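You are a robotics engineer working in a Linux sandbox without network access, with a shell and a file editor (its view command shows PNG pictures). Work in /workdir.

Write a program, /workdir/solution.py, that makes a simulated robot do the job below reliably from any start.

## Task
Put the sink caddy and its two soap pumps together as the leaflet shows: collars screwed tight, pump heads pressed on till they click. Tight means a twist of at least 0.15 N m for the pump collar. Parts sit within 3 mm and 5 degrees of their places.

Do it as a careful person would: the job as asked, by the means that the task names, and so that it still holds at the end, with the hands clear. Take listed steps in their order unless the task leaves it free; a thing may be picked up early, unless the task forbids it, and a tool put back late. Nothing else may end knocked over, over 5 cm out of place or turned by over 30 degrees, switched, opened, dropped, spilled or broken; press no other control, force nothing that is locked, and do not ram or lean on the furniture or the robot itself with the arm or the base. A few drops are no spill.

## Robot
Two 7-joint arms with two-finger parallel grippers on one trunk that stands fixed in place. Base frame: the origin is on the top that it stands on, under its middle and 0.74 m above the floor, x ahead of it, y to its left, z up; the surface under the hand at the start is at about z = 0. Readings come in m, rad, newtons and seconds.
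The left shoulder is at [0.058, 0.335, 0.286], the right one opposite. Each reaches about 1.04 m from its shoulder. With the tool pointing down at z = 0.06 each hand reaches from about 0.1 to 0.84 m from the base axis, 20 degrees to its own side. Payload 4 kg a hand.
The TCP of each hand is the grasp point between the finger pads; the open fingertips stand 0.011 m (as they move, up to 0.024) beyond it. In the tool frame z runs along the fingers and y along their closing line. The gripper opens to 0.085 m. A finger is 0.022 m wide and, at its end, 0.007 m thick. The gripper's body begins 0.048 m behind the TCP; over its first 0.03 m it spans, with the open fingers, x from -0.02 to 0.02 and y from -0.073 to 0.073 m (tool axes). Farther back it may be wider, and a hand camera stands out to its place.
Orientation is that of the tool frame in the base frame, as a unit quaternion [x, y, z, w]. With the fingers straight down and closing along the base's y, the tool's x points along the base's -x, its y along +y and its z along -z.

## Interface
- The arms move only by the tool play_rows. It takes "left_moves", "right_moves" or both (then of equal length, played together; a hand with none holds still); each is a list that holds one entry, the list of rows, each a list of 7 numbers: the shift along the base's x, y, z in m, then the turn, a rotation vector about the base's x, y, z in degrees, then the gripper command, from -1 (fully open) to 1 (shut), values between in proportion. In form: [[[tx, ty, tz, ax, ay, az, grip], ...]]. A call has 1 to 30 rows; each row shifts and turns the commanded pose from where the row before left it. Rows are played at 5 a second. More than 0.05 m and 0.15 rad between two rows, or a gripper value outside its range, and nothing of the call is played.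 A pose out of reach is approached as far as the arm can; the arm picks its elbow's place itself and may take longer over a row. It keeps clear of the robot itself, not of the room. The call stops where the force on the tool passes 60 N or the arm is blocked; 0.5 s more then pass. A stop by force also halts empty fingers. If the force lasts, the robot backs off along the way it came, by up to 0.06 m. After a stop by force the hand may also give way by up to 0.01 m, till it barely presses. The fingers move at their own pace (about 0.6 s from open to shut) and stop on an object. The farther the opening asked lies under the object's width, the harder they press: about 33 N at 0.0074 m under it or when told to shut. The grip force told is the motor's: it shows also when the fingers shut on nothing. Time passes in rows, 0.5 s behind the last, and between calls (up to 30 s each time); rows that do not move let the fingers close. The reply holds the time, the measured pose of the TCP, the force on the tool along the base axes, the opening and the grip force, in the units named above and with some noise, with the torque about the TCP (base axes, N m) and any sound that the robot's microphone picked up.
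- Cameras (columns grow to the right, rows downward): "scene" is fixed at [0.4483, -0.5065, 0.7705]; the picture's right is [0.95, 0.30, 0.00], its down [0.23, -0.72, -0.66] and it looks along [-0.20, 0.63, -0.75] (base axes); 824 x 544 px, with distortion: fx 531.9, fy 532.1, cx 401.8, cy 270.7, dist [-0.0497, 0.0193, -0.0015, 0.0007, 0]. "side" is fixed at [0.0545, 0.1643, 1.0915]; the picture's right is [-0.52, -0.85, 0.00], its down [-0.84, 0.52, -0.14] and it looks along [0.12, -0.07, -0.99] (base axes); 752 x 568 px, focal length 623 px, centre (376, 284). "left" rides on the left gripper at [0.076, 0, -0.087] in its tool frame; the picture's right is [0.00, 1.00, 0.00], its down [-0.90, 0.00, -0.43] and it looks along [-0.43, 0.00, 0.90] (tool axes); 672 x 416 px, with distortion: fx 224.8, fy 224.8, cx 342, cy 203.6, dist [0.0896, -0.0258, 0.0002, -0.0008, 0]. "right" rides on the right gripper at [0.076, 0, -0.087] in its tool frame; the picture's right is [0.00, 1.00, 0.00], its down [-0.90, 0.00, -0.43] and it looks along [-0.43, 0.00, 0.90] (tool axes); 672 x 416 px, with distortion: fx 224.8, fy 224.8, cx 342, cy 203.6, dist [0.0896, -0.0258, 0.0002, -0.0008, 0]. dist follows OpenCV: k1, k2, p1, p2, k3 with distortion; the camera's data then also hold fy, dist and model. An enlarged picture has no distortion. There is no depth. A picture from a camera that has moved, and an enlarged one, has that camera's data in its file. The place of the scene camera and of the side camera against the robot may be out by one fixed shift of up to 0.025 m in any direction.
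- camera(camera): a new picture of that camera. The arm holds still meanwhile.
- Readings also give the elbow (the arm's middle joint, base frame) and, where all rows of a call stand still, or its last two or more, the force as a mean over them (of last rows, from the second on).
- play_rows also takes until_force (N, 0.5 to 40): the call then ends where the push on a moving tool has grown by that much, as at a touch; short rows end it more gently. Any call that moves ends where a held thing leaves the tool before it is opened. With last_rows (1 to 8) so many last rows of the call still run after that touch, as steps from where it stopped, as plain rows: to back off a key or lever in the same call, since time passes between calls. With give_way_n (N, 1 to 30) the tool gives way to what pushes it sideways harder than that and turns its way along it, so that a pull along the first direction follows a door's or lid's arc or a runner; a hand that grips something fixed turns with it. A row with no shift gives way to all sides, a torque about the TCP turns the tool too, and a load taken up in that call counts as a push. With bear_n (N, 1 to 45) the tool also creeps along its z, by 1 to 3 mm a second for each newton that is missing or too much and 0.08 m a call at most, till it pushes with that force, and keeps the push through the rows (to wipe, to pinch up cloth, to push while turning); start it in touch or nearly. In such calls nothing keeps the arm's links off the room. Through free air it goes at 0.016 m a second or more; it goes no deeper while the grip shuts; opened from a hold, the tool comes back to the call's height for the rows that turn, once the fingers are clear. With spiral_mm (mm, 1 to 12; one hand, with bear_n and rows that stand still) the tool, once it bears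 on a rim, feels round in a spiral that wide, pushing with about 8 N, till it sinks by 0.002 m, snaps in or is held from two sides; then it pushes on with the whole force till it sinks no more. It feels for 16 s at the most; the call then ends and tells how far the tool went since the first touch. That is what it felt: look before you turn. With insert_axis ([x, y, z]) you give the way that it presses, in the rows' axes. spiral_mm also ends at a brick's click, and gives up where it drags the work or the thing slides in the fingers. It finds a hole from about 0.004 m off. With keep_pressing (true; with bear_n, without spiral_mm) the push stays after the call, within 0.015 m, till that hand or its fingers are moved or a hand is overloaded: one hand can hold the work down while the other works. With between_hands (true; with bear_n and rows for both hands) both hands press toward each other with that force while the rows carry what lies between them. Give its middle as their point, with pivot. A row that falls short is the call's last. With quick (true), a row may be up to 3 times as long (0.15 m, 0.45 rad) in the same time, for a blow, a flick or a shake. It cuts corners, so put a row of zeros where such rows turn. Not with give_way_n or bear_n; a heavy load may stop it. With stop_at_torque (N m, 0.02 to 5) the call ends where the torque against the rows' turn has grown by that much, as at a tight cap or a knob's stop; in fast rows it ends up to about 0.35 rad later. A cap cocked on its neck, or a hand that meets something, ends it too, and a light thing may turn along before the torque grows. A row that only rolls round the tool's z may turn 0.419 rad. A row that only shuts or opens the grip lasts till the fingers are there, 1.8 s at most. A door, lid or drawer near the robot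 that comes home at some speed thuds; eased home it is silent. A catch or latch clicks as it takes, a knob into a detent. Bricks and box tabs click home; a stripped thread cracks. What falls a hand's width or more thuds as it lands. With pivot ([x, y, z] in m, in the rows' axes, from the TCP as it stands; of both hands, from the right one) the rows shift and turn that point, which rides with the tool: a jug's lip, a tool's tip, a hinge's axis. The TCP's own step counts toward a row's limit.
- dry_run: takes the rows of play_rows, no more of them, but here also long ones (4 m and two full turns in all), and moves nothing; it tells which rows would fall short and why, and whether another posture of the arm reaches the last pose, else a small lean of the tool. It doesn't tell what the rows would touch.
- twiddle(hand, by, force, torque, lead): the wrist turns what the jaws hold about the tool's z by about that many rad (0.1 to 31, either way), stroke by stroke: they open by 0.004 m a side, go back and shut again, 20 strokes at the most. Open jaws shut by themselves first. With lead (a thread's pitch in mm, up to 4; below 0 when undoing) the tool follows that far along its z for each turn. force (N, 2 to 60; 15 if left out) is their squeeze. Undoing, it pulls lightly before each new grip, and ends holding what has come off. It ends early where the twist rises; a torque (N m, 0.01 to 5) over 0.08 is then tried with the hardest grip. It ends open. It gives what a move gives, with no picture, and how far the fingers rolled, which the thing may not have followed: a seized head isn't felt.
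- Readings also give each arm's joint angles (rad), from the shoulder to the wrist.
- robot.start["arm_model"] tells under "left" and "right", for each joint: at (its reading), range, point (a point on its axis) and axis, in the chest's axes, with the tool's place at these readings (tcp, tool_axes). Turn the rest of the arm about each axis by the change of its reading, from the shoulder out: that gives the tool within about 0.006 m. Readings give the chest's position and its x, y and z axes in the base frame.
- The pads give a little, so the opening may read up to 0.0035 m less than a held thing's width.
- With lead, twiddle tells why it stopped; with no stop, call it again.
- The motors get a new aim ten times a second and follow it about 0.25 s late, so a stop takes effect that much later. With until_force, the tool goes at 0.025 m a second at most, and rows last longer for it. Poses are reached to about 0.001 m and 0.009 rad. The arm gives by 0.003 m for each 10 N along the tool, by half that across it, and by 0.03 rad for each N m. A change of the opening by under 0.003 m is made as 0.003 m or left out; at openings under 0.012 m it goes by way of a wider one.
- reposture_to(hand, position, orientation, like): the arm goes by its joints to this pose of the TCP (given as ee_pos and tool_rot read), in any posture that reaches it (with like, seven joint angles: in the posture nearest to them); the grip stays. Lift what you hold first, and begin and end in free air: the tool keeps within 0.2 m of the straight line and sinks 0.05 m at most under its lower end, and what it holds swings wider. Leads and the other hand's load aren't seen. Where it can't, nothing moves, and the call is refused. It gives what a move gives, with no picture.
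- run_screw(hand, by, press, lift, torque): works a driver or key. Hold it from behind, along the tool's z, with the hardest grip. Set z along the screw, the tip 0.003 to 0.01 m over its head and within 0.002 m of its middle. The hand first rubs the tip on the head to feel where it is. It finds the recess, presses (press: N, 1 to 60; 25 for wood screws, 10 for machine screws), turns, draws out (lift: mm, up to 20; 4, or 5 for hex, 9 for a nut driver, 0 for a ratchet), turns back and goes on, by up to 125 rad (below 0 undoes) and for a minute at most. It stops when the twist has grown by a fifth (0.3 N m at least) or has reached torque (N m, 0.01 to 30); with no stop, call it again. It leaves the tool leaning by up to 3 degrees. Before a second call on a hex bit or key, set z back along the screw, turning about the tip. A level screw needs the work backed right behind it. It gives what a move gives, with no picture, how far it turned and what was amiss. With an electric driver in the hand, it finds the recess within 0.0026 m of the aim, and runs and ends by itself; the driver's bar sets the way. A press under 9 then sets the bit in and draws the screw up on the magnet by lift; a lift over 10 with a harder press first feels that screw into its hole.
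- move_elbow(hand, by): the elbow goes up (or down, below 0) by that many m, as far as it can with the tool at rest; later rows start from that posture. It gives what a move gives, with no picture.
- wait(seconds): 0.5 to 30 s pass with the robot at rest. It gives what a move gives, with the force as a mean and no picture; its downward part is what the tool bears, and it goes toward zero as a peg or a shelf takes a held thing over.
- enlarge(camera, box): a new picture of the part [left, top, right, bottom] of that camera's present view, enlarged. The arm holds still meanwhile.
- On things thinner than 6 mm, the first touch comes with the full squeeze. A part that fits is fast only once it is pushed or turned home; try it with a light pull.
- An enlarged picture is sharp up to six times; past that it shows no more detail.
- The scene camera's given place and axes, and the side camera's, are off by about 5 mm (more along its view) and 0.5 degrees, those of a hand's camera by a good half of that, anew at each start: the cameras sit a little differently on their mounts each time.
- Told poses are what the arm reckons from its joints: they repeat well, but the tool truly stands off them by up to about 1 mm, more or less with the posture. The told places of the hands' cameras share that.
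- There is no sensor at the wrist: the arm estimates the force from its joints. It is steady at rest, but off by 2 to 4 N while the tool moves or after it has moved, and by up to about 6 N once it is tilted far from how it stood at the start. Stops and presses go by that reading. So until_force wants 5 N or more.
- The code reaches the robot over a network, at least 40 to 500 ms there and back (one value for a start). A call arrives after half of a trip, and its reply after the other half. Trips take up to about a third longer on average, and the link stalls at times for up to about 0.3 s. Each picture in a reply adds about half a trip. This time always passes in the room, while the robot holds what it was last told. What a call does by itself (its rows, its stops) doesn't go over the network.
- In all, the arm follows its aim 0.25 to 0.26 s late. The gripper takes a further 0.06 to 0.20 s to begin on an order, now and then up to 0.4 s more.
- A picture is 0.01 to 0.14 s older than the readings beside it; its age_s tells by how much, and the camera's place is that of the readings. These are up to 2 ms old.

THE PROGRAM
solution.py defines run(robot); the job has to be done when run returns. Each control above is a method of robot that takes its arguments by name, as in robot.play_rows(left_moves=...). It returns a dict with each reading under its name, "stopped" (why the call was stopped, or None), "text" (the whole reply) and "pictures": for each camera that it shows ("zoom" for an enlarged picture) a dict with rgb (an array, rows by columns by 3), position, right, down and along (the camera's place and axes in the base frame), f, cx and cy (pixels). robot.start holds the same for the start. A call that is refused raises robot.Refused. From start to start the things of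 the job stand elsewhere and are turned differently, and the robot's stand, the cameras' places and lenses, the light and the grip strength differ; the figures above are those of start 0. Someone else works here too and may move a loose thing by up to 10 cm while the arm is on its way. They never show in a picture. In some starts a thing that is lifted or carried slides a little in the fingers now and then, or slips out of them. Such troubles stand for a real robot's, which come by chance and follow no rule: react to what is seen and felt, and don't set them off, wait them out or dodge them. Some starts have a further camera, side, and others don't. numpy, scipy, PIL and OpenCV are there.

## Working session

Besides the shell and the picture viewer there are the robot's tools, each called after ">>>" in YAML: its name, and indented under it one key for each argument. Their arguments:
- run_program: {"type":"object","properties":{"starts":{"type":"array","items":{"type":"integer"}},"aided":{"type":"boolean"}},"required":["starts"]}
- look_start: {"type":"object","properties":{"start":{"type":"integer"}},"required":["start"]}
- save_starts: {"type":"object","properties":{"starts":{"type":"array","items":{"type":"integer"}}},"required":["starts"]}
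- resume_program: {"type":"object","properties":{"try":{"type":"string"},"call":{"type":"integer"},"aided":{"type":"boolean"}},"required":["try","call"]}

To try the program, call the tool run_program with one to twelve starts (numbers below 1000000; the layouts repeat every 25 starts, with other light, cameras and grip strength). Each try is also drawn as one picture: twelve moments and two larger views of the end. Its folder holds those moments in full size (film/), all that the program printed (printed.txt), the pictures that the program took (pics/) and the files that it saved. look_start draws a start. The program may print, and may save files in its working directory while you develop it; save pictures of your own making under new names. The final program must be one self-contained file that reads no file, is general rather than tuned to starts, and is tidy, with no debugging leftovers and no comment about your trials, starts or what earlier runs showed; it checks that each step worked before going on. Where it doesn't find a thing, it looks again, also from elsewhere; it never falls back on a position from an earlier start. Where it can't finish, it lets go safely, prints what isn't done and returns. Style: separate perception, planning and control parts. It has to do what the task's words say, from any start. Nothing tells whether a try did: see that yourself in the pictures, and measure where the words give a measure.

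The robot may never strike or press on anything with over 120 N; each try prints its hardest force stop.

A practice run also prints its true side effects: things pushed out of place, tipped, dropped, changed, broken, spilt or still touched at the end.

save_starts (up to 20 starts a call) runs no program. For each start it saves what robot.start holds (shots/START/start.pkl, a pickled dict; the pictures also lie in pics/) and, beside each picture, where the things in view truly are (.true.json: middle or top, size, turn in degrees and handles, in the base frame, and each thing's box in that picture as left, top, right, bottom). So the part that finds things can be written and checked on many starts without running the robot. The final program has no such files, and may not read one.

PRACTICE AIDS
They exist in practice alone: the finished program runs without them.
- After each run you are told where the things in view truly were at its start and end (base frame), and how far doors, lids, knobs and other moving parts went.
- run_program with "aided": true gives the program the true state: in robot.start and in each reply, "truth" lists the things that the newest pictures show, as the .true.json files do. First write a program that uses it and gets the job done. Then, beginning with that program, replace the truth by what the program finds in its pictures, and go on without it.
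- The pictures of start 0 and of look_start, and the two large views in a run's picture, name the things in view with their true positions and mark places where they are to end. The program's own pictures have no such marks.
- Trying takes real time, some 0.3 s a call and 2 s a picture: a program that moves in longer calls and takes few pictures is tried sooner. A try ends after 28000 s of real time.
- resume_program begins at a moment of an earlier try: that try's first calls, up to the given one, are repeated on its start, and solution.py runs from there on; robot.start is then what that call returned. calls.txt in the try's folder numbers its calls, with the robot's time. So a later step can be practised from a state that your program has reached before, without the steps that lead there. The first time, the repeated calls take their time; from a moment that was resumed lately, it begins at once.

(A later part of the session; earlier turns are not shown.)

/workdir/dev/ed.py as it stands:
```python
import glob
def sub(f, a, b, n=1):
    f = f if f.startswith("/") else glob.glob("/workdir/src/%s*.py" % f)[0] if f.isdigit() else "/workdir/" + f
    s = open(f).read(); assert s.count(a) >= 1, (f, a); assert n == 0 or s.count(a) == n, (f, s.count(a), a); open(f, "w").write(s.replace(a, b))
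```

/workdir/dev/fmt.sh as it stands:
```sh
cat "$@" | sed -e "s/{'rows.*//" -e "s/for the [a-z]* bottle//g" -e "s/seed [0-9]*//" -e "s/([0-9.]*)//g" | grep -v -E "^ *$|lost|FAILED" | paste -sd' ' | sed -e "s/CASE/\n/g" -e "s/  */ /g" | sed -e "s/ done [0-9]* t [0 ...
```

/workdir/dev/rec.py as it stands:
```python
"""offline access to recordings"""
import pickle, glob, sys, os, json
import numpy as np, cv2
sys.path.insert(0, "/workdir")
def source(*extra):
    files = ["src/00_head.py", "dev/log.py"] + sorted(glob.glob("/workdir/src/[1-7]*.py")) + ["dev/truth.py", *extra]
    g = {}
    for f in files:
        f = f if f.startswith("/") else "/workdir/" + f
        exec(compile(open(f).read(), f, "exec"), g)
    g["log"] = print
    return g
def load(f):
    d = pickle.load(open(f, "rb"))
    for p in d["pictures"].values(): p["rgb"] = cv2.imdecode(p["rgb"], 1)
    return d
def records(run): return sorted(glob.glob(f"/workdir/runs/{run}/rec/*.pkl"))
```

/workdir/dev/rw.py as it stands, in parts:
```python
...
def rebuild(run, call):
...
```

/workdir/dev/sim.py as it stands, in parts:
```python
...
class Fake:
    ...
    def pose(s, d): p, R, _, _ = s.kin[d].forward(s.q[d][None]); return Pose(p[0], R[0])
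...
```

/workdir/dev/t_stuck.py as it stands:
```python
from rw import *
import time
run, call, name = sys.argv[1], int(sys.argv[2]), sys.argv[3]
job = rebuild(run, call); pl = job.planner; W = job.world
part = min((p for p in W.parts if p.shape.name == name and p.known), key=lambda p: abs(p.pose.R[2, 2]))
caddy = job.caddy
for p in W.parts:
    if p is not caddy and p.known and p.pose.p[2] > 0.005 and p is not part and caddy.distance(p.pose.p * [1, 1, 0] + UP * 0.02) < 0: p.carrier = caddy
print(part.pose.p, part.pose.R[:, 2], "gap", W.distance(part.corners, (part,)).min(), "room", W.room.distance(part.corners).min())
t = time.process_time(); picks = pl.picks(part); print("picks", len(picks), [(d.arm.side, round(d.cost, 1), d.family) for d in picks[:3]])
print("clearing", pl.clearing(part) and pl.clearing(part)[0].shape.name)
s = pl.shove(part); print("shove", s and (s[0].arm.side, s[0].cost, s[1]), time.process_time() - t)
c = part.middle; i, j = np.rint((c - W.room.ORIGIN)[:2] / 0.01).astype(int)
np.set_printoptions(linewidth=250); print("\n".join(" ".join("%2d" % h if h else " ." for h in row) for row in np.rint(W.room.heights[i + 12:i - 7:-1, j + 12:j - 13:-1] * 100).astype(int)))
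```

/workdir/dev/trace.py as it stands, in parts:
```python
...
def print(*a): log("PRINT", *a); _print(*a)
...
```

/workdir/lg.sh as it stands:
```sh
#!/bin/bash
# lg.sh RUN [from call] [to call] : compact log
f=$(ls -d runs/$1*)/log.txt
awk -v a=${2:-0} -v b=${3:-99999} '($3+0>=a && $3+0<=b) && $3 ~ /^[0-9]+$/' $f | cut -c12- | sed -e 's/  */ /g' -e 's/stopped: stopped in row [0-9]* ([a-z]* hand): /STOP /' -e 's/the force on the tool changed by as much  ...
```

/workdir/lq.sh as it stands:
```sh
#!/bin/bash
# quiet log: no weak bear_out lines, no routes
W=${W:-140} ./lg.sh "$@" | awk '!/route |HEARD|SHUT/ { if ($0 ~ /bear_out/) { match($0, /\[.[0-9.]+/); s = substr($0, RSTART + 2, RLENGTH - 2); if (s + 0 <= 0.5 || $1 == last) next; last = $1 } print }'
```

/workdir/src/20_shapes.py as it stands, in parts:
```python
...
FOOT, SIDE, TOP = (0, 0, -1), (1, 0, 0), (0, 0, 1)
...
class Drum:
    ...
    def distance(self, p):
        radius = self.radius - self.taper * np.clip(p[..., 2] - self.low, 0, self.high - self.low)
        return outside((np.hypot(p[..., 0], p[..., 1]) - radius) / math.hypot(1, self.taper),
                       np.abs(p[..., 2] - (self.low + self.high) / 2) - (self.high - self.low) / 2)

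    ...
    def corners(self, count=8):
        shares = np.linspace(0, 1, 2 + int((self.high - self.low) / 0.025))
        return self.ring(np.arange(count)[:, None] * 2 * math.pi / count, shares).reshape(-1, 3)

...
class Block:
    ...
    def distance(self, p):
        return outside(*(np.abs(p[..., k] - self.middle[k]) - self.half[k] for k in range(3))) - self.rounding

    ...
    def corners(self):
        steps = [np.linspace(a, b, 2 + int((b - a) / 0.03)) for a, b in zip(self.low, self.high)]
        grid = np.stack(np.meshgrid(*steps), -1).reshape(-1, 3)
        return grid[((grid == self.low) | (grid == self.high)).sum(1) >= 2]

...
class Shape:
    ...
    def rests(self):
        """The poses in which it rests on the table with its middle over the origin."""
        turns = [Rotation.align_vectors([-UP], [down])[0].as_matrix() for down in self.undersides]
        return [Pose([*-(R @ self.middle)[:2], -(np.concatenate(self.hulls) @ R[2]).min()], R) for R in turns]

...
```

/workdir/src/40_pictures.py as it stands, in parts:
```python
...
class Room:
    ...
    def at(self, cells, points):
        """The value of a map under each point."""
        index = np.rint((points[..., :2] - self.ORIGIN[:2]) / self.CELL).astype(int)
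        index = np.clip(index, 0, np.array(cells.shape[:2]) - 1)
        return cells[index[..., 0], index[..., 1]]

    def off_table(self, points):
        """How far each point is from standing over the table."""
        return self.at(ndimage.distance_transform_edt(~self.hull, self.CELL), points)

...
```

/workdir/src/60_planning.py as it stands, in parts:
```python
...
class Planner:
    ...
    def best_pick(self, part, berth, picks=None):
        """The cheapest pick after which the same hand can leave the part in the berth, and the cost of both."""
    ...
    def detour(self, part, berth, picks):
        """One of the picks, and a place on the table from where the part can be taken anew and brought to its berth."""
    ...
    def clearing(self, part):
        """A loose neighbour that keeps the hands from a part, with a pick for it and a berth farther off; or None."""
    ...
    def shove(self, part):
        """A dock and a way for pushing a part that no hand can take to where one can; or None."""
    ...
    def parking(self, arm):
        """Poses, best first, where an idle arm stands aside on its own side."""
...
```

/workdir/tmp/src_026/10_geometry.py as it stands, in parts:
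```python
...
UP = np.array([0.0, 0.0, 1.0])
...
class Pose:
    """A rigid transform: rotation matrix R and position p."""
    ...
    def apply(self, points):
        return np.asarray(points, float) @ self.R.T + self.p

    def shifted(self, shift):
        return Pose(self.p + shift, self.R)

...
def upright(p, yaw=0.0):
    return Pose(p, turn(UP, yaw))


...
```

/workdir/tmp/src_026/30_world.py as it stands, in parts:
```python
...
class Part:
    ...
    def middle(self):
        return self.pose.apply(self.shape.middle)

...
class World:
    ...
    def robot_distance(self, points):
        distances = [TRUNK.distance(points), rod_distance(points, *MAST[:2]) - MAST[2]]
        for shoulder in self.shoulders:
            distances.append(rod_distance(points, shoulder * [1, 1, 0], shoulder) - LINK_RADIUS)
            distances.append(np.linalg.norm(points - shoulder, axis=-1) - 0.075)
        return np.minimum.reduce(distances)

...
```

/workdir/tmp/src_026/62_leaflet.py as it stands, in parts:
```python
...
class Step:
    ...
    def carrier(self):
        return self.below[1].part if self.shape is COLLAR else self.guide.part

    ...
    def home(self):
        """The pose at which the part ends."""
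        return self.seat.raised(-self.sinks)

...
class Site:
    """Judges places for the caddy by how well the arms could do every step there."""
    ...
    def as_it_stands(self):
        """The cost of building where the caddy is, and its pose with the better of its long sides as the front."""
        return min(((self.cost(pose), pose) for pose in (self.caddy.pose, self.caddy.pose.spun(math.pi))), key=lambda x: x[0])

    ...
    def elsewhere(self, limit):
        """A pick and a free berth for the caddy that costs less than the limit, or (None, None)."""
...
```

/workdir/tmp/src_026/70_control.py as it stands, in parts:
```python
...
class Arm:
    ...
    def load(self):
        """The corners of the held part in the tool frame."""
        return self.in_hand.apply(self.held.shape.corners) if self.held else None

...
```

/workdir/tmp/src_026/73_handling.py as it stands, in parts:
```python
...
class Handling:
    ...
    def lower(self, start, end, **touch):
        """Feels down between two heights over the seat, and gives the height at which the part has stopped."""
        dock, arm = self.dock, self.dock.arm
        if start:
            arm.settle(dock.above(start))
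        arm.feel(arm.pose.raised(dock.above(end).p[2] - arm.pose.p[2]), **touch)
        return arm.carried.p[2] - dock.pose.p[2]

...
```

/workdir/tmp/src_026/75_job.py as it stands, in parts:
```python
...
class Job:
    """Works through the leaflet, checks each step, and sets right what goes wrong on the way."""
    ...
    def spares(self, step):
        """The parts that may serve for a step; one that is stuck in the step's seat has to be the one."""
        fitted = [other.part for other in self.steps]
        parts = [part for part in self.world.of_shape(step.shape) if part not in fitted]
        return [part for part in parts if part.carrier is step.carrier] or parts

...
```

```bash
cd /workdir/dev; export OMP_NUM_THREADS=1; (python3 sim.py 0 3 7 > ../tmp/s1.txt 2>&1; python3 sim_rest.py spring,plunger,barrel 0 1 3 5 > ../tmp/s2.txt 2>&1) & cd /workdir; W=170 ./lq.sh 026_start76 | grep -n -i -E "collar|Setback|stopped" | head -70
```

```text
6: 19 0 m029 bear_out collar sup ['0.71'] change 3.0 1.6 -0.2 0.0 0.0 0.0 err 0.0 0.2 -0.2 yaw 0.0 tilt 0.0/0
13: 36 0 m057 bear_out collar sup ['0.83'] change 0.3 -0.2 0.0 -0.0 -0.0 -0.0 err -0.0 -0.7 0.0 yaw 0.0 tilt 0.0/0
51: 146 188 PRINT Setback: the amber bottle slipped out of the right hand.
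92: 241 336 PRINT Setback: the barrel slipped out of the right hand.
156: 407 591 PRINT Setback: the plunger slipped out of the right hand.
183: 463 658 STEP collar for the amber bottle
184: 464 661 dock get collar right [ 0.294 -0.6817 0. ] tilt 0 cost 0.3
185: 467 676 m182 measure collar sup ['0.61'] change -0.2 -0.4 -0.3 -0.0 -0.1 0.0 err 0.2 -0.4 -0.3 yaw 0.0 tilt 0.1/0
186: 470 679 m183 measure collar sup ['0.64', '0.68'] change 0.1 0.1 0.0 0.1 -0.1 -0.0 err 0.3 -0.3 -0.3 yaw 0.0 tilt 0.1/0
187: 475 686 grip collar 0.0331
188: 477 689 dock put collar right [ 0.1173 -0.6449 0.1078] tilt 0 cost 1.4
193: 488 697 m188 measure_held collar sup ['0.83'] change 0.3 0.0 0.2 -0.1 0.1 -0.0 err -0.2 -1.0 -0.8 yaw 0.0 tilt 0.2/0
194: 488 697 m189 measure_held collar sup ['0.83'] change 0.3 0.0 0.1 -0.1 0.1 -0.0 err -0.1 -1.0 -0.8 yaw 0.0 tilt 0.2/0
196: 491 706 DROP collar [ 0.1142 -0.6477 0.1213]
197: 494 708 TRUTH pump collar [ 0.117 -0.644 0.123] 0
202: 504 720 PRINT Setback: the plunger is not where it was.
233: 568 847 PRINT Setback: not found again: caddy.
234: 568 847 FAILED collar for the amber bottle
235: 568 847 dock put collar right [-0.01 -0.71 0. ] tilt -0 cost 0.2
236: 572 856 m195 measure_held collar sup ['0.29'] change 0.5 0.1 0.5 -0.0 0.1 -0.0 err -2.2 -0.9 12.7 yaw 0.0 tilt 0.3/1
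237: 572 856 m196 measure_held collar sup ['0.34'] change -0.4 -0.0 -6.2 -0.0 -2.2 -0.0 err -3.1 -0.8 19.4 yaw 0.0 tilt 2.1/1
238: 572 856 m197 measure_held collar sup ['0.21'] change 1.5 -0.1 4.2 0.0 -0.4 -0.1 err -1.6 -0.7 10.0 yaw 0.0 tilt 100.3/1
239: 572 856 m198 measure_held collar sup ['0.24'] change 1.8 -0.0 4.2 -0.0 0.8 -0.1 err -1.4 -0.7 9.9 yaw 0.0 tilt 89.1/1
240: 572 856 m199 measure_held collar sup ['0.19'] change 1.7 -0.1 3.4 -0.0 0.3 -0.1 err -1.5 -0.7 10.6 yaw 0.0 tilt 79.7/1
241: 572 856 m200 measure_held collar sup ['0.26'] change 0.4 0.0 5.4 0.0 -0.5 0.0 err -2.8 -0.8 8.4 yaw 0.0 tilt 70.4/1
242: 572 856 m201 measure_held collar sup ['0.35'] change 5.6 0.1 9.0 -0.0 1.4 -0.2 err 2.4 -0.9 4.7 yaw 0.0 tilt 58.5/1
243: 572 856 m202 measure_held collar sup ['0.33'] change 1.2 -0.0 8.4 -0.0 9.0 -0.0 err -1.9 -0.7 5.1 yaw 0.0 tilt 40.9/1
244: 572 856 m203 measure_held collar sup ['0.30'] change 3.7 -0.1 5.8 -0.0 -0.3 0.1 err 0.6 -0.6 7.7 yaw 0.0 tilt 40.2/1
245: 572 856 m204 measure_held collar sup ['0.42'] change 1.8 -0.0 10.2 -0.0 -1.2 -0.0 err -1.2 -0.7 3.2 yaw 0.0 tilt 31.1/1
246: 572 856 m205 measure_held collar sup ['0.31'] change 3.8 -0.1 7.1 0.0 -4.3 -0.0 err 0.9 -0.7 6.2 yaw 0.0 tilt 24.3/1
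247: 572 856 m206 measure_held collar sup ['0.67'] change 3.2 -0.0 11.7 0.1 7.7 0.1 err 0.5 -0.7 1.5 yaw 0.0 tilt 2.3/1
248: 572 856 m207 measure_held collar sup ['0.69'] change 2.7 -0.0 12.3 0.1 -0.8 0.0 err 0.0 -0.7 0.9 yaw 0.0 tilt 0.8/1
249: 572 856 m208 measure_held collar sup ['0.69'] change 2.7 -0.0 12.4 0.1 -10.7 -0.1 err 0.0 -0.7 0.8 yaw 0.0 tilt 0.7/1
250: 572 856 m209 measure_held collar sup ['0.25'] change -1.2 0.1 0.8 -0.0 0.0 0.0 err -3.6 -0.9 12.3 yaw 0.0 tilt 20.1/1
251: 572 856 m210 measure_held collar sup ['0.19'] change -0.5 0.0 0.1 0.0 -0.3 -0.0 err -2.8 -0.8 13.1 yaw 0.0 tilt 29.8/1
252: 572 856 m211 measure_held collar sup ['0.25'] change -2.5 0.0 -1.5 0.0 2.0 -0.0 err -4.7 -0.8 14.7 yaw 0.0 tilt 42.1/1
253: 572 856 m212 measure_held collar sup ['0.30'] change -1.4 0.0 10.3 -0.0 -0.2 0.2 err -3.4 -0.8 3.0 yaw 0.0 tilt 49.9/1
254: 572 856 m213 measure_held collar sup ['0.19'] change -1.2 -0.0 6.7 -0.0 1.1 0.0 err -3.2 -0.7 6.6 yaw 0.0 tilt 61.2/1
255: 572 856 m214 measure_held collar sup ['0.23'] change -1.1 -0.0 2.3 0.0 -0.6 -0.0 err -3.0 -0.7 11.1 yaw 0.0 tilt 69.4/1
256: 572 856 m215 measure_held collar sup ['0.28'] change 5.0 -0.0 9.3 -0.0 4.6 0.1 err 3.2 -0.7 4.3 yaw 0.0 tilt 84.7/1
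257: 572 856 m216 measure_held collar sup ['0.32'] change 2.0 0.2 12.7 -0.0 3.7 -0.0 err 0.3 -0.9 1.0 yaw 0.0 tilt 93.8/1
258: 572 856 m217 measure_held collar sup ['0.31'] change 2.4 0.1 12.0 -0.0 -0.9 -0.1 err 0.6 -0.8 1.8 yaw 0.0 tilt 99.2/1
260: 574 861 PRINT Cannot go on: too many setbacks.
261: 574 861 dock put collar right [-0.01 -0.71 0. ] tilt 1 cost 0.2
262: 577 863 m218 measure_held collar sup ['0.15'] change 0.1 0.0 0.1 -0.0 0.0 0.0 err -0.8 -0.6 -32.1 yaw 0.0 tilt 0.4/1
263: 577 863 m219 measure_held collar sup ['0.16'] change 0.1 0.0 0.3 -0.0 0.5 0.0 err -0.7 -0.6 -32.2 yaw 0.0 tilt 0.8/1
264: 577 863 m220 measure_held collar sup ['0.26'] change -2.5 0.1 0.2 -0.0 -4.5 -0.1 err -19.4 -0.8 -18.5 yaw 0.0 tilt 104.2/1
265: 577 863 m221 measure_held collar sup ['0.39'] change 5.3 0.0 1.0 -0.0 1.4 -0.0 err -11.3 -0.6 -22.8 yaw 0.0 tilt 88.2/1
266: 577 863 m222 measure_held collar sup ['0.32'] change 2.8 0.1 2.8 -0.0 -2.4 -0.2 err -13.3 -0.8 -26.1 yaw 0.0 tilt 82.1/1
267: 577 863 m223 measure_held collar sup ['0.30'] change 1.1 0.0 4.6 -0.0 4.3 -0.1 err -13.2 -0.7 -31.4 yaw 0.0 tilt 65.4/1
268: 577 863 m224 measure_held collar sup ['0.22'] change -0.6 -0.0 1.6 0.0 -0.8 0.1 err -14.3 -0.6 -29.2 yaw 0.0 tilt 60.4/1
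269: 577 863 m225 measure_held collar sup ['0.23'] change 0.5 -0.1 -2.7 0.0 -2.3 0.1 err -11.8 -0.6 -26.3 yaw 0.0 tilt 51.9/1
270: 577 863 m226 measure_held collar sup ['0.30'] change -0.8 0.0 0.1 0.0 1.3 0.0 err -10.5 -0.6 -30.9 yaw 0.0 tilt 38.4/1
271: 577 863 m227 measure_held collar sup ['0.31'] change -2.1 0.1 1.0 -0.0 0.9 -0.0 err -9.6 -0.7 -32.7 yaw 0.0 tilt 28.7/1
272: 577 863 m228 measure_held collar sup ['0.30'] change -1.6 -0.0 -0.1 0.0 -7.8 -0.0 err -8.9 -0.6 -31.6 yaw 0.0 tilt 27.5/1
273: 577 863 m229 measure_held collar sup ['0.26'] change -1.7 -0.0 -8.9 -0.0 -8.5 -0.0 err -7.1 -0.6 -23.2 yaw 0.0 tilt 18.1/1
274: 577 863 m230 measure_held collar sup ['0.20'] change -4.9 -0.1 -5.8 0.0 -4.6 -0.0 err -7.0 -0.5 -26.4 yaw 0.0 tilt 4.2/1
275: 577 863 m231 measure_held collar sup ['0.18'] change -0.7 0.0 -0.6 0.0 -0.5 0.0 err 0.5 -0.6 -30.7 yaw 0.0 tilt 9.8/1
276: 577 863 m232 measure_held collar sup ['0.22'] change -2.5 -0.0 -3.7 0.0 4.7 -0.0 err 1.7 -0.5 -26.0 yaw 0.0 tilt 25.0/1
277: 577 863 m233 measure_held collar sup ['0.21'] change -4.3 0.0 -0.6 -0.0 1.2 0.0 err 1.1 -0.6 -28.1 yaw 0.0 tilt 31.6/1
278: 577 863 m234 measure_held collar sup ['0.20'] change -5.2 0.0 -1.6 -0.0 -1.2 0.1 err 1.4 -0.6 -25.9 yaw 0.0 tilt 39.1/1
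279: 577 863 m235 measure_held collar sup ['0.24'] change -4.4 -0.0 2.6 -0.0 0.6 0.0 err 3.7 -0.5 -27.7 yaw 0.0 tilt 50.9/1
280: 577 863 m236 measure_held collar sup ['0.29'] change -4.0 -0.1 2.3 0.0 -6.4 -0.0 err 4.5 -0.5 -26.8 yaw 0.0 tilt 53.9/1
281: 577 863 m237 measure_held collar sup ['0.15'] change 0.0 0.0 1.7 -0.0 -0.1 0.0 err 9.6 -0.5 -22.6 yaw 0.0 tilt 70.2/1
282: 577 863 m238 measure_held collar sup ['0.19'] change -0.7 0.0 0.4 -0.0 -4.5 0.0 err 9.0 -0.5 -20.0 yaw 0.0 tilt 75.8/1
283: 577 863 m239 measure_held collar sup ['0.15'] change -0.5 -0.0 -0.9 -0.0 0.0 0.0 err 8.9 -0.5 -15.3 yaw 0.0 tilt 90.4/1
284: 577 863 m240 measure_held collar sup ['0.21'] change -0.5 0.0 -2.5 0.0 3.9 0.1 err 7.8 -0.5 -10.7 yaw 0.0 tilt 104.2/1
286: 580 874 PRINT Not done: collar for the amber bottle, collar for the green bottle, head for the amber bottle, head for the green bottle, cup, brush
```

```bash
cd /workdir; for s in 82 83 86; do echo == $s; W=130 ./lq.sh 026_start$s | grep -E "DROP|TRUTH|FAILED|not found" | head -30; done; cat tmp/s1.txt | cut -c1-200; sed -n '/^class Room/,$p' src/40_pictures.py
```

```text
== 82
 294 358 DROP barrel [ 0.2447 -0.5202 0.0718]
 297 360 TRUTH pump barrel [ 0.255 -0.511 0.072] 0
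 353 435 DROP spring [ 0.0332 -0.7908 0.0848]
 356 438 TRUTH pump spring [ 0.03 -0.819 0.006] 90
 411 523 DROP spring [ 0.2044 -0.6491 0.1457]
 414 526 TRUTH pump spring [ 0.217 -0.66 0.006] 90
 539 710 DROP plunger [ 0.1347 -0.7064 0.1834]
 542 713 TRUTH pump plunger [ 0.036 -0.633 0.135] 0
 601 801 FAILED plunger for the green bottle
 742 1086 DROP cup [0.3594 0.0332 0.0846]
 745 1089 TRUTH brush cup [0.361 0.048 0.024] 0
 798 1170 DROP brush [ 0.3939 -0.2061 0.1104]
 801 1173 TRUTH pot brush [ 0.322 -0.193 0.021] 91
== 83
 167 232 DROP barrel [ 0.2883 -0.4692 0.0723]
 170 235 TRUTH pump barrel [ 0.23 -0.462 0.072] 0
 229 323 DROP barrel [ 0.2665 -0.3289 0.1447]
 232 325 TRUTH pump barrel [ 0.308 -0.3 0.008] 84
 399 583 DROP plunger [ 0.156 -0.0958 0.1295]
 402 586 TRUTH pump plunger [0.156 0.06 0.135] 0
 425 622 DROP collar [ 0.3274 -0.2081 0.1994]
 428 624 TRUTH pump collar [ 0.277 -0.144 0.015] 0
 728 1234 DROP head [ 0.1548 -0.0893 0.2223]
 731 1236 TRUTH pump head [0.14 0.061 0.161] 1
1000 1727 PRINT Setback: not found again: head.
1000 1727 FAILED head for the green bottle
1064 1881 DROP brush [ 0.1601 -0.0185 0.0614]
1067 1884 TRUTH pot brush [ 0.158 -0.015 0.053] 0
== 86
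 105 165 DROP amber bottle [0.4036 0.1843 0.1355]
 108 168 TRUTH amber soap bottle [0.441 0.293 0.026] 90
 115 177 FAILED amber bottle
 260 419 DROP collar [ 0.2402 -0.1473 0.1365]
 263 422 TRUTH pump collar [ 0.273 -0.745 -0.725] 180
 506 784 PRINT Setback: not found again: collar.
 506 784 FAILED collar for the green bottle
 556 884 DROP brush [0.1108 0.425 0.1103]
 559 887 TRUTH pot brush [0.024 0.555 0.021] 91
class Room:
    """The table's extent, the wall behind it and a height map of the things that are no parts."""

    CELL = 0.01
    ORIGIN = np.array([-0.7, -1.25, 0.0])
    LEVELS = np.arange(0.01, 0.28, 0.02)

    def __init__(self):
        self.ground = self.ORIGIN + np.moveaxis(np.mgrid[:170, :250, :1], 0, -1)[:, :, 0] * self.CELL
        self.votes = np.zeros((2, *self.ground.shape[:2]))
        self.views, self.excused = [], []
        self.table = self.bare = self.hull = np.zeros(self.ground.shape[:2], bool)
        self.wall = (heading(0), 0.7)
        self.heights = self.field = None

    def add(self, scan, exact=True):
        """Takes in which pixels of a wide picture show the bare table."""
        picture, bare = scan.picture, scan.table
        if exact:
            self.views.append((picture.blank(), bare))
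        pixels = picture.project(self.ground)
        self.votes += [picture.lookup(bare, pixels), picture.lookup(~bare & ~picture.hidden, pixels)]
        self.outline_table()

    def outline_table(self):
        """The table is the straight strip that best fits the largest patch of its colour; the wall is on its far side."""
        seen = grown(grown(self.votes[0] > 0.5 * self.votes[1], -2), 2)
        labels, count = ndimage.label(grown(seen, 3))
        if not count:
            return
        seen &= labels == 1 + np.argmax(np.bincount(labels.ravel())[1:])
        near = grown(seen, 8) & (self.votes.sum(0) > 0)
        strips = []
        for angle in np.radians(np.arange(-80, 80, 0.5)):
            rows = np.rint(self.ground[near] @ heading(angle) / self.CELL).astype(int)
            sums = np.r_[0, np.cumsum(np.bincount(rows - rows.min(), np.where(seen[near], 1, -0.4)))]
            last = np.argmax(sums - np.minimum.accumulate(sums))
            first = np.argmin(sums[:last + 1])
            strips.append((sums[last] - sums[first], angle, (first + rows.min() - 1) * self.CELL))
        _, angle, rear = max(strips)
        across, along = self.ground @ heading(angle), self.ground @ heading(angle + math.pi / 2)
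        self.bare = seen & (across > rear)
        self.wall = (heading(angle), across[self.bare].max())
        self.table = (across > rear) & (across <= self.wall[1]) & (np.clip(along, along[self.bare].min(), along[self.bare].max()) == along)
        outline = cv2.convexHull(np.argwhere(self.bare)[:, ::-1].astype(np.int32))
        self.hull = cv2.fillConvexPoly(np.zeros(seen.shape, np.uint8), outline, 1).astype(bool)

    def at(self, cells, points):
        """The value of a map under each point."""
        index = np.rint((points[..., :2] - self.ORIGIN[:2]) / self.CELL).astype(int)
        index = np.clip(index, 0, np.array(cells.shape[:2]) - 1)
        return cells[index[..., 0], index[..., 1]]

    def off_table(self, points):
        """How far each point is from standing over the table."""
        return self.at(ndimage.distance_transform_edt(~self.hull, self.CELL), points)

    def carve(self, parts):
        """Whatever hides the table in every view, and has never been taken for a part, is an obstacle."""
        self.excused += [(part.pose.apply(solid.corners())[:, None] + 0.004 * BALL).reshape(-1, 3)
                         for part in parts for solid in part.shape.solids]
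        inland = grown(self.hull, -3) | self.table & (self.ground @ self.wall[0] > self.wall[1] - 0.3)
        columns, surely_bare = self.ground[inland], self.hull & (self.votes[0] > self.votes[1])
        standing = np.ones(len(columns), bool)
        heights = np.zeros(len(columns))
        masks = [(picture, bare, ~grown(bare | picture.hidden | picture.covered_by(self.excused), 3))
                 for picture, bare in self.views]
        for level in self.LEVELS:
            points = columns[standing] + UP * level
            clear, foreign = np.zeros((2, len(points)), bool)
            for picture, bare, strange in masks:
                pixels, eye = picture.project(points), picture.camera.p
                behind = eye + (points - eye) * eye[2] / max(eye[2] - level, 0.001)
                clear |= picture.lookup(bare, pixels) & self.at(surely_bare, behind)
                foreign |= picture.lookup(strange, pixels)
            standing[standing] = ~clear & (foreign | (level > 0.04))
            heights[standing] = level + 0.01
        self.heights = np.zeros(self.table.shape)
        self.heights[inland] = heights
        shaded = np.min([part.distance(self.ground + UP * 0.01) for part in parts], 0) < 0.03
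        self.heights[shaded & (ndimage.maximum_filter(self.heights, 9) < 0.13)] = 0
        solid = self.heights[..., None] > np.arange(0.005, 0.4, self.CELL)
        self.field = ndimage.distance_transform_edt(~solid, self.CELL).astype(np.float32) - self.CELL / 2

    def distance(self, points):
        """Distance to the wall or a mapped obstacle; until the map is made, anything low may be one."""
        to_wall = self.wall[1] - points @ self.wall[0]
        if self.field is None:
            return np.minimum(to_wall, points[..., 2] - self.LEVELS[-1])
        index = np.moveaxis((points - self.ORIGIN) / self.CELL - [0, 0, 0.5], -1, 0)
        return np.minimum(to_wall, ndimage.map_coordinates(self.field, index, order=1, mode="nearest"))
```

```bash
cd /workdir/dev; export OMP_NUM_THREADS=1; python3 - <<'E'
from ed import sub
sub("20", "undersides=(FOOT, TOP, (0.23, 0.97, -0.13), (0.23, -0.97, -0.13)))", "undersides=(FOOT, TOP, (0.23, 0.97, -0.13), (0.23, -0.97, -0.13), (0.47, 0, -0.883)))")
sub("60", "HEAD.undersides[2:])", "HEAD.undersides[2:4])")
sub("50", "if match.support < 0.4 else ():\n            swung", "if match.support < 0.55 else ():\n            swung")
sub("50", "match = rival if rival.support > max(match.support, self.SURE) else match", "match = rival if rival.support > max(match.support + 0.05, self.SURE) else match")
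sub("73", '''        """For the collar: over the plunger's rod first, and then onto the bottle's neck."""''', '''        """For the collar: over the plunger's rod first, and then onto the bottle's neck. The thread may take
        hold there, so it is not lifted again."""''')
sub("73", "        return self.lower(0.012, -0.006, step=0.002) < 0.0035\n", "        self.lower(0.012, -0.006, step=0.002)\n        return True\n")
E
python3 t_stuck.py 026_start81 1025 brush; cat ../tmp/s1.txt | cut -c1-250; ls ../runs/026_start81/film ../runs/026_start81/pics | tail -20
```

```text
[ 0.23 -0.62  0.02] [ 1.    0.06 -0.04] gap 0.010615215258867126 room 0.18713641166687012
picks 0 []
clearing None
shove None 1.200168583
 .  .  .  .  .  .  .  .  .  .  .  .  .  .  .  .  .  .  .  .  .  .  .  .  .
 .  .  .  .  .  .  .  .  .  .  .  .  .  .  .  .  .  .  .  .  .  .  .  .  .
 .  .  .  .  .  .  .  .  .  .  .  .  .  .  .  .  .  .  .  .  .  .  .  .  .
 .  .  .  .  .  .  .  .  .  .  .  .  .  .  .  .  .  .  .  .  .  .  .  .  .
 .  .  .  .  .  .  .  .  .  .  .  .  .  .  .  .  .  .  .  .  .  .  .  .  .
 .  .  .  .  .  .  .  .  .  .  .  .  .  .  .  .  .  .  .  .  .  .  .  .  .
 .  .  .  .  .  .  .  .  .  .  .  .  .  .  .  .  .  .  .  .  .  .  .  .  .
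 .  .  .  .  .  .  .  .  .  .  .  .  .  .  .  .  .  .  .  .  .  .  .  .  .
 .  .  .  .  .  .  .  .  .  .  .  .  .  .  .  .  .  .  .  .  .  .  .  .  .
 .  .  .  .  .  .  .  .  .  .  .  .  .  .  .  .  .  .  .  .  .  .  .  .  .
 .  .  .  .  .  .  .  .  .  .  .  .  .  .  .  .  .  .  .  .  .  .  .  .  .
 .  .  .  .  .  .  .  .  .  .  .  .  .  .  .  .  .  .  .  .  .  .  .  .  .
 .  .  .  .  .  .  .  .  .  .  .  .  .  .  .  .  .  .  .  .  .  .  .  .  .
 .  .  .  .  .  .  .  .  .  .  .  .  .  .  .  .  .  .  .  .  .  .  .  .  .
 .  .  .  .  .  .  .  .  .  .  .  .  .  .  .  .  .  .  .  .  .  .  .  .  .
 .  .  .  .  .  .  .  .  .  .  .  .  .  .  .  .  .  .  .  .  .  .  .  .  .
 .  .  .  .  .  .  .  .  .  .  .  .  .  .  .  .  .  .  .  .  .  .  .  .  .
 .  .  .  .  .  .  .  .  .  .  .  .  .  .  .  .  .  .  .  .  .  .  .  .  .
 .  .  .  .  .  .  .  .  .  .  .  .  .  .  .  .  .  .  .  .  .  .  .  .  .
0 done 14 t 724 cpu 50 {'rows': 0, 'repost': 17} parked 2
    ambe:r0(0.6) +ambe:r0(0.1) gree:l0(0.5) +gree:l0(0.2) barr:l0(0.2) +barr:l0(0.9) barr:l0(0.0) +barr:l0(0.5) spri:r0(0.5) +spri:r0(0.5) spri:r-15(0.6) +spri:r-15(0.8) plun:l0(0.7) +plun:l0(0.6) plun:l0(0.8) +plun:l0(0.2) coll:r0(0.5) +coll:r0(0.8)
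931_zoom.json
931_zoom.png
941_zoom.json
941_zoom.png
944_zoom.json
944_zoom.png
955_zoom.json
955_zoom.png
965_zoom.json
965_zoom.png
968_zoom.json
968_zoom.png
980_zoom.json
980_zoom.png
983_zoom.json
983_zoom.png
984_zoom.json
984_zoom.png
995_zoom.json
995_zoom.png
```

```bash
cd /workdir/dev; export OMP_NUM_THREADS=1; cat > t_stuck2.py <<'E'
from rw import *
run, call, name = sys.argv[1], int(sys.argv[2]), sys.argv[3]
job = rebuild(run, call); pl = job.planner; W = job.world
part = min((p for p in W.parts if p.shape.name == name and p.known), key=lambda p: abs(p.pose.R[2, 2]))
def top(job, part, f, extra=()):
    W = job.world; c = part.middle; S = 1200; N = 600
    px = lambda p: np.rint(np.c_[N/2 - (p[:, 1] - c[1]) * S, N/2 - (p[:, 0] - c[0]) * S]).astype(np.int32)
    g = np.stack(np.meshgrid(np.arange(N), np.arange(N)), -1); P = np.stack([c[0] - (g[..., 1] - N/2) / S, c[1] - (g[..., 0] - N/2) / S, 0 * g[..., 0]], -1)
    im = np.full((N, N, 3), 255, np.uint8); im[W.room.at(W.room.hull, P)] = (200, 220, 240); h = W.room.at(W.room.heights, P); im[h > 0] = np.c_[h[h > 0] * 0, h[h > 0] * 0, 255 - h[h > 0] * 600]
    im[W.robot_distance(P + UP * 0.05) < 0] = 90
    for p in sorted(W.placed, key=lambda p: p.corners[:, 2].max()):
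        for hull in p.shape.hulls: cv2.fillConvexPoly(im, cv2.convexHull(px(p.pose.apply(hull))), (0, 160, 0) if p is part else (int(250 - p.pose.apply(hull)[:, 2].max() * 1200), 100, 60))
    cv2.imwrite(f, im)
top(job, part, "/workdir/tmp/m1.png")
for p in W.placed: print(p.shape.name, p.pose.p, p.pose.R[:, 2], p.carrier and p.carrier.shape.name)
print(W.shoulders)
E
python3 t_stuck2.py 026_start81 1025 brush; cp ../tmp/m1.png ../tmp/a.png; python3 t_stuck2.py 026_start86 115 "amber bottle" >/dev/null;  python3 -c "
import cv2,numpy as np
cv2.imwrite('/workdir/tmp/m1.png', np.hstack([cv2.imread('/workdir/tmp/a.png'), cv2.imread('/workdir/tmp/m1.png')]))"
```

```text
caddy [ 0.33 -0.54  0.  ] [ 0. -0.  1.] None
stand [ 0.26 -0.68 -0.  ] [-0. -0.  1.] None
barrel [ 0.26 -0.54  0.02] [-0.01 -0.    1.  ] None
barrel [ 0.41 -0.53  0.02] [ 0.01 -0.    1.  ] None
plunger [ 0.41 -0.53  0.11] [0. 0. 1.] None
plunger [ 0.26 -0.55  0.11] [0.   0.03 1.  ] None
amber bottle [ 0.41 -0.53  0.01] [-0. -0.  1.] None
green bottle [ 0.25 -0.54  0.01] [ 0. -0.  1.] None
brush [ 0.23 -0.62  0.02] [ 1.    0.06 -0.04] None
cup [ 0.33 -0.54  0.01] [-0. -0.  1.] None
head [ 0.41 -0.53  0.15] [-0.01  0.01  1.  ] None
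head [ 0.26 -0.54  0.15] [ 0.01 -0.    1.  ] None
collar [ 0.41 -0.53  0.1 ] [ 0.   -0.01  1.  ] None
collar [ 0.26 -0.54  0.1 ] [-0.   -0.01  1.  ] None
spring [ 0.41 -0.53  0.08] [ 0. -0.  1.] None
spring [ 0.26 -0.54  0.08] [-0.02 -0.01  1.  ] None
[array([0.06, 0.33, 0.29]), array([ 0.06, -0.33,  0.29])]
```

View /workdir/tmp/m1.png

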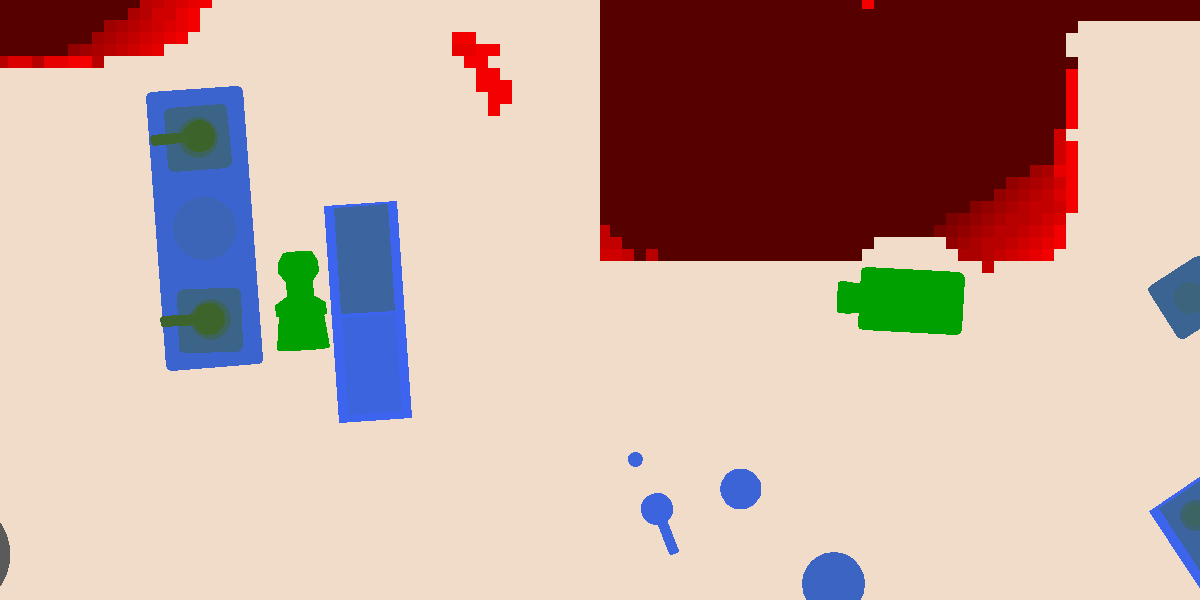

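```bash
cd /workdir/dev; export OMP_NUM_THREADS=1; cat ../tmp/s1.txt | cut -c1-150; bash fmt.sh ../tmp/s2.txt; cat > t_tight.py <<'E'
"""parts lying tight against something: is there a pick, a neighbour to move or a push?"""
from sim import *
CASES = dict(bottle=(1, 1), barrel=(3, 0), spring=(5, 1), plunger=(7, 1), collar_side=(9, 1), collar_top=(9, 2), head_top=(11, 1), head_side=(11, 2), cup_side=(12, 1), cup_top=(12, 2), brush=(13, 1))
def worlds(k):
    robot = Fake(k); job = robot.job = Job(robot); data = pickle.load(open(f"/workdir/tmp/room{k}.pkl", "rb"))
    job.world.room.__dict__.update(data["room"])
    for part, (p, R) in zip(job.world.parts, data["poses"]): part.pose, part.known = Pose(p, R), True
    for arm in job.arms: job.planner.parking(arm)
    f = f"/workdir/tmp/site{k}.pkl"
    if not os.path.exists(f):
        site = Site(job.planner); cost, pose = site.as_it_stands()
        if cost > site.GOOD + 2:
            pick, berth = site.elsewhere(cost - 1)
            if pick: job.world.move(job.caddy, berth.pose); cost, pose = site.as_it_stands()
        pickle.dump((pose.p, pose.R), open(f, "wb"))
    job.world.move(job.caddy, Pose(*pickle.load(open(f, "rb"))))
    return job
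def case(k, name, seed):
    index, rest = CASES[name]; rng = np.random.default_rng(seed + 100 * k + index); job = worlds(k); W, pl = job.world, job.planner
    for step in job.steps[:index]:
        part = step.part = job.spares(step)[0]; part.carrier = step.carrier; W.move(part, step.home); step.done = True
    step = job.steps[index]; part = job.spares(step)[0]
    start = part.pose.p * [1, 1, 0]; part.carrier = None; part.known = False
    for _ in range(3000):
        spot = start + rng.uniform() * (step.home.p * [1, 1, 0] - start) + np.r_[rng.normal(size=2) * 0.08, 0]
        pose = upright(spot, rng.uniform(0, 6.3)) @ step.shape.rests[rest]
        c = pose.apply(step.shape.corners); d = W.distance(c)
        if 0.0 < d.min() < 0.004 and W.room.off_table(spot) == 0 and W.room.heights[tuple(np.rint((spot - W.room.ORIGIN)[:2] / 0.01).astype(int))] == 0:
            ends = [W.distance(pose.apply(UP * h)) for h in (0, step.shape.height)]
            if seed % 2 == 0 or abs(ends[0] - ends[1]) < 0.012: break
    W.move(part, pose)
    by = "map" if W.room.distance(c).min() < 0.009 else "robot" if W.robot_distance(c).min() < 0.011 else min((p for p in W.placed if p is not part), key=lambda p: p.distance(c).min()).shape.name
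    return job, step, part, by
def solve(job, step, part):
    pl = job.planner; notes = []
    for _ in range(4):
        picks = pl.picks(part)
        if picks and (pl.best_pick(part, step.berth, picks)[0] or pl.detour(part, step.berth, picks)[0]): return notes + ["pick"]
        move = pl.clearing(part)
        if move: notes.append("clear"); job.world.move(move[0], move[2].pose); continue
        s = pl.shove(part)
        if not s: return notes + ["STUCK"]
        notes.append("push%.0f" % (100 * np.linalg.norm(s[1]))); job.world.move(part, part.pose.shifted(s[1]))
    return notes + ["STUCK"]
if __name__ == "__main__":
    for a in sys.argv[1:]:
        if ":" in a: k, name, seed = a.split(":"); todo = [(int(k), name, int(seed))]
        else: todo = [(int(a), name, 1) for name in CASES]
        for k, name, seed in todo:
            job, step, part, by = case(k, name, seed); t = time.process_time()
            print(f"{k}:{name}:{seed}", by, part.middle[:2], *solve(job, step, part), "%.0fs" % (time.process_time() - t), flush=True)
E
ls ../tmp/room*.pkl; timeout 550 python3 t_tight.py 0 2 4 > ../tmp/tt1.txt; cat ../tmp/tt1.txt
```

```text
0 done 14 t 724 cpu 50 {'rows': 0, 'repost': 17} parked 2
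    ambe:r0(0.6) +ambe:r0(0.1) gree:l0(0.5) +gree:l0(0.2) barr:l0(0.2) +barr:l0(0.9) barr:l0(0.0) +barr:l0(0.5) spri:r0(0.5) +spri:r0(0.5) spri:r-15(0
3 done 14 t 812 cpu 55 {'rows': 0, 'repost': 33} parked 2
    ambe:r0(0.5) +ambe:r0(0.4) gree:r30(1.3) +gree:r30(1.0) barr:l-15(1.1) +barr:l-15(1.0) barr:l-30(1.1) +barr:l-30(1.4) spri:r0(0.4) +spri:r0(0.5) s

../tmp/room0.pkl
../tmp/room1.pkl
../tmp/room10.pkl
../tmp/room11.pkl
../tmp/room2.pkl
../tmp/room3.pkl
../tmp/room4.pkl
../tmp/room5.pkl
../tmp/room6.pkl
../tmp/room7.pkl
../tmp/room8.pkl
../tmp/room9.pklcat: ../tmp/s2.txt: No such file or directory
Traceback (most recent call last):
  File "/workdir/dev/t_tight.py", line 50, in <module>
    job, step, part, by = case(k, name, seed); t = time.process_time()
                          ~~~~^^^^^^^^^^^^^^^
  File "/workdir/dev/t_tight.py", line 29, in case
    ends = [W.distance(pose.apply(UP * h)) for h in (0, step.shape.height)]
            ~~~~~~~~~~^^^^^^^^^^^^^^^^^^^^
  File "/workdir/src/30_world.py", line 108, in distance
    self.room.distance(points) - 0.004])
    ~~~~~~~~~~~~~~~~~~^^^^^^^^
  File "/workdir/src/40_pictures.py", line 241, in distance
    return np.minimum(to_wall, ndimage.map_coordinates(self.field, index, order=1, mode="nearest"))
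                               ~~~~~~~~~~~~~~~~~~~~~~~^^^^^^^^^^^^^^^^^^^^^^^^^^^^^^^^^^^^^^^^^^^^
RuntimeError: input and output rank must be > 0
```

```bash
cd /workdir/dev; export OMP_NUM_THREADS=1; grep -n "world.distance\|room.distance" ../src/*.py | cut -c1-170; sed -i 's/ends = \[W.distance(pose.apply(UP \* h)) for h in (0, step.shape.height)\]/ends = W.distance(pose.apply([0 * UP, UP * step.shape.height]))/' t_tight.py; timeout 560 python3 t_tight.py 0 2 4 > ../tmp/tt1.txt; cat ../tmp/tt1.txt; bash fmt.sh ../tmp/s2.txt
```

```text
../src/30_world.py:108:                                  self.room.distance(points) - 0.004])
../src/60_planning.py:162:        distance, other = self.world.distance(centres, ignore), self.other(arm)
../src/60_planning.py:220:        return self.world.distance(np.array(swept), ignore).min() > 0.003
../src/60_planning.py:264:        gap = np.minimum(self.world.distance(spots + UP * 0.015, ignore), self.world.distance(spots + UP * 0.1, ignore))
../src/60_planning.py:279:                    if self.world.distance(pose.apply(shape.corners), (part,)).min() > 0.012:
../src/60_planning.py:341:        gap = min(self.world.distance(part.corners, (part,)).min(), 0.003) - 0.002
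../src/60_planning.py:346:            if self.world.room.at(inland, part.middle + way) and self.world.distance(swept).min() > gap:
../src/62_leaflet.py:146:        below = self.world.distance(room.ground + UP * 0.015, (self.caddy,)) * grown(room.hull, -3)
../src/62_leaflet.py:147:        above = np.minimum(room.distance(room.ground + UP * 0.21), self.world.robot_distance(room.ground + UP * 0.25))
0:bottle:1 spring [ 0.396 -0.215] pick 1s
0:barrel:1 stand [ 0.126 -0.088] STUCK 4s
0:spring:1 head [ 0.477 -0.011] clear pick 2s
0:plunger:1 caddy [0.423 0.087] clear STUCK 11s
0:collar_side:1 caddy [0.16  0.072] push5 pick 3s
0:collar_top:1 caddy [0.253 0.008] pick 3s
0:head_top:1 map [0.468 0.082] pick 3s
0:head_side:1 caddy [0.455 0.115] push5 pick 3s
0:cup_side:1 brush [0.328 0.297] pick 2s
0:cup_top:1 map [0.272 0.413] pick 2s
0:brush:1 caddy [0.455 0.131] pick 2s
2:bottle:1 caddy [ 0.176 -0.627] pick 0s
2:barrel:1 head [ 0.214 -0.612] pick 0s
2:spring:1 caddy [ 0.078 -0.821] push9 pick 3s
2:plunger:1 caddy [ 0.171 -0.691] clear push5 pick 3s
2:collar_side:1 stand [ 0.186 -0.731] pick 2s
2:collar_top:1 stand [ 0.313 -0.746] pick 1s
2:head_top:1 stand [ 0.418 -0.676] pick 3s
2:head_side:1 stand [ 0.406 -0.662] pick 1s
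2:cup_side:1 brush [ 0.223 -0.319] pick 2s
2:cup_top:1 stand [ 0.294 -0.756] pick 2s
2:brush:1 caddy [ 0.166 -0.684] STUCK 2s
4:bottle:1 spring [ 0.262 -0.024] pick 0s
4:barrel:1 collar [0.258 0.138] pick 2s
4:spring:1 head [0.142 0.106] pick 0s
4:plunger:1 collar [0.257 0.06 ] pick 3s
4:collar_side:1 robot [0.076 0.02 ] pick 1s
4:collar_top:1 caddy [0.364 0.304] pick 2s
4:head_top:1 map [ 0.632 -0.09 ] pick 7s
4:head_side:1 caddy [0.259 0.254] clear pick 3s
4:cup_side:1 robot [0.068 0.409] pick 2s
4:cup_top:1 caddy [0.221 0.343] push9 pick 12s
4:brush:1 caddy [0.383 0.277] push9 pick 6s

 0 spring rest 1 [ 0.393 -0.078] gap 0.079 OK 0 c14 spri:r-15 +spri:r75 
 1 spring rest 1 [ 0.334 -0.709] gap 0.020 OK 1 c10 cadd:r-15 +cadd:r-15 spri:r0 +spri:r90 
 3 spring rest 1 [ 0.163 -0.011] gap 0.019 OK 3 c15 spri:l15 +spri:l-75 
 5 spring rest 1 [0.024 0.148] gap 0.083 OK 5 c9 spri:r-0 +spri:r-90 
 0 plunger rest 1 [ 0.21 -0.013] gap 0.024 OK 0 c17 plun:l-15 +plun:l6 plun:l-33 +plun:l60 
 1 plunger rest 1 [ 0.141 -0.541] gap 0.001 NOHAND plunger . 1 c13 cadd:r-15 +cadd:r-15 
 3 plunger rest 1 [ 0.073 -0.007] gap 0.010 NOHAND plunger . 3 c21 coll:r0 +coll:r0 head:l-15 +head:l13 head:l-2 +head:l-2 head:l-2 +head:l-2 head:l-2 +head:l-2 head:l-2 
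 5 plunger rest 1 [0.127 0.015] gap 0.049 OK 5 c16 plun:l-27 +plun:l-27 plun:r-33 +plun:r60 
 0 barrel rest 0 [ 0.28 -0.048] gap 0.071 OK 0 c13 barr:r-24 +barr:r60
```

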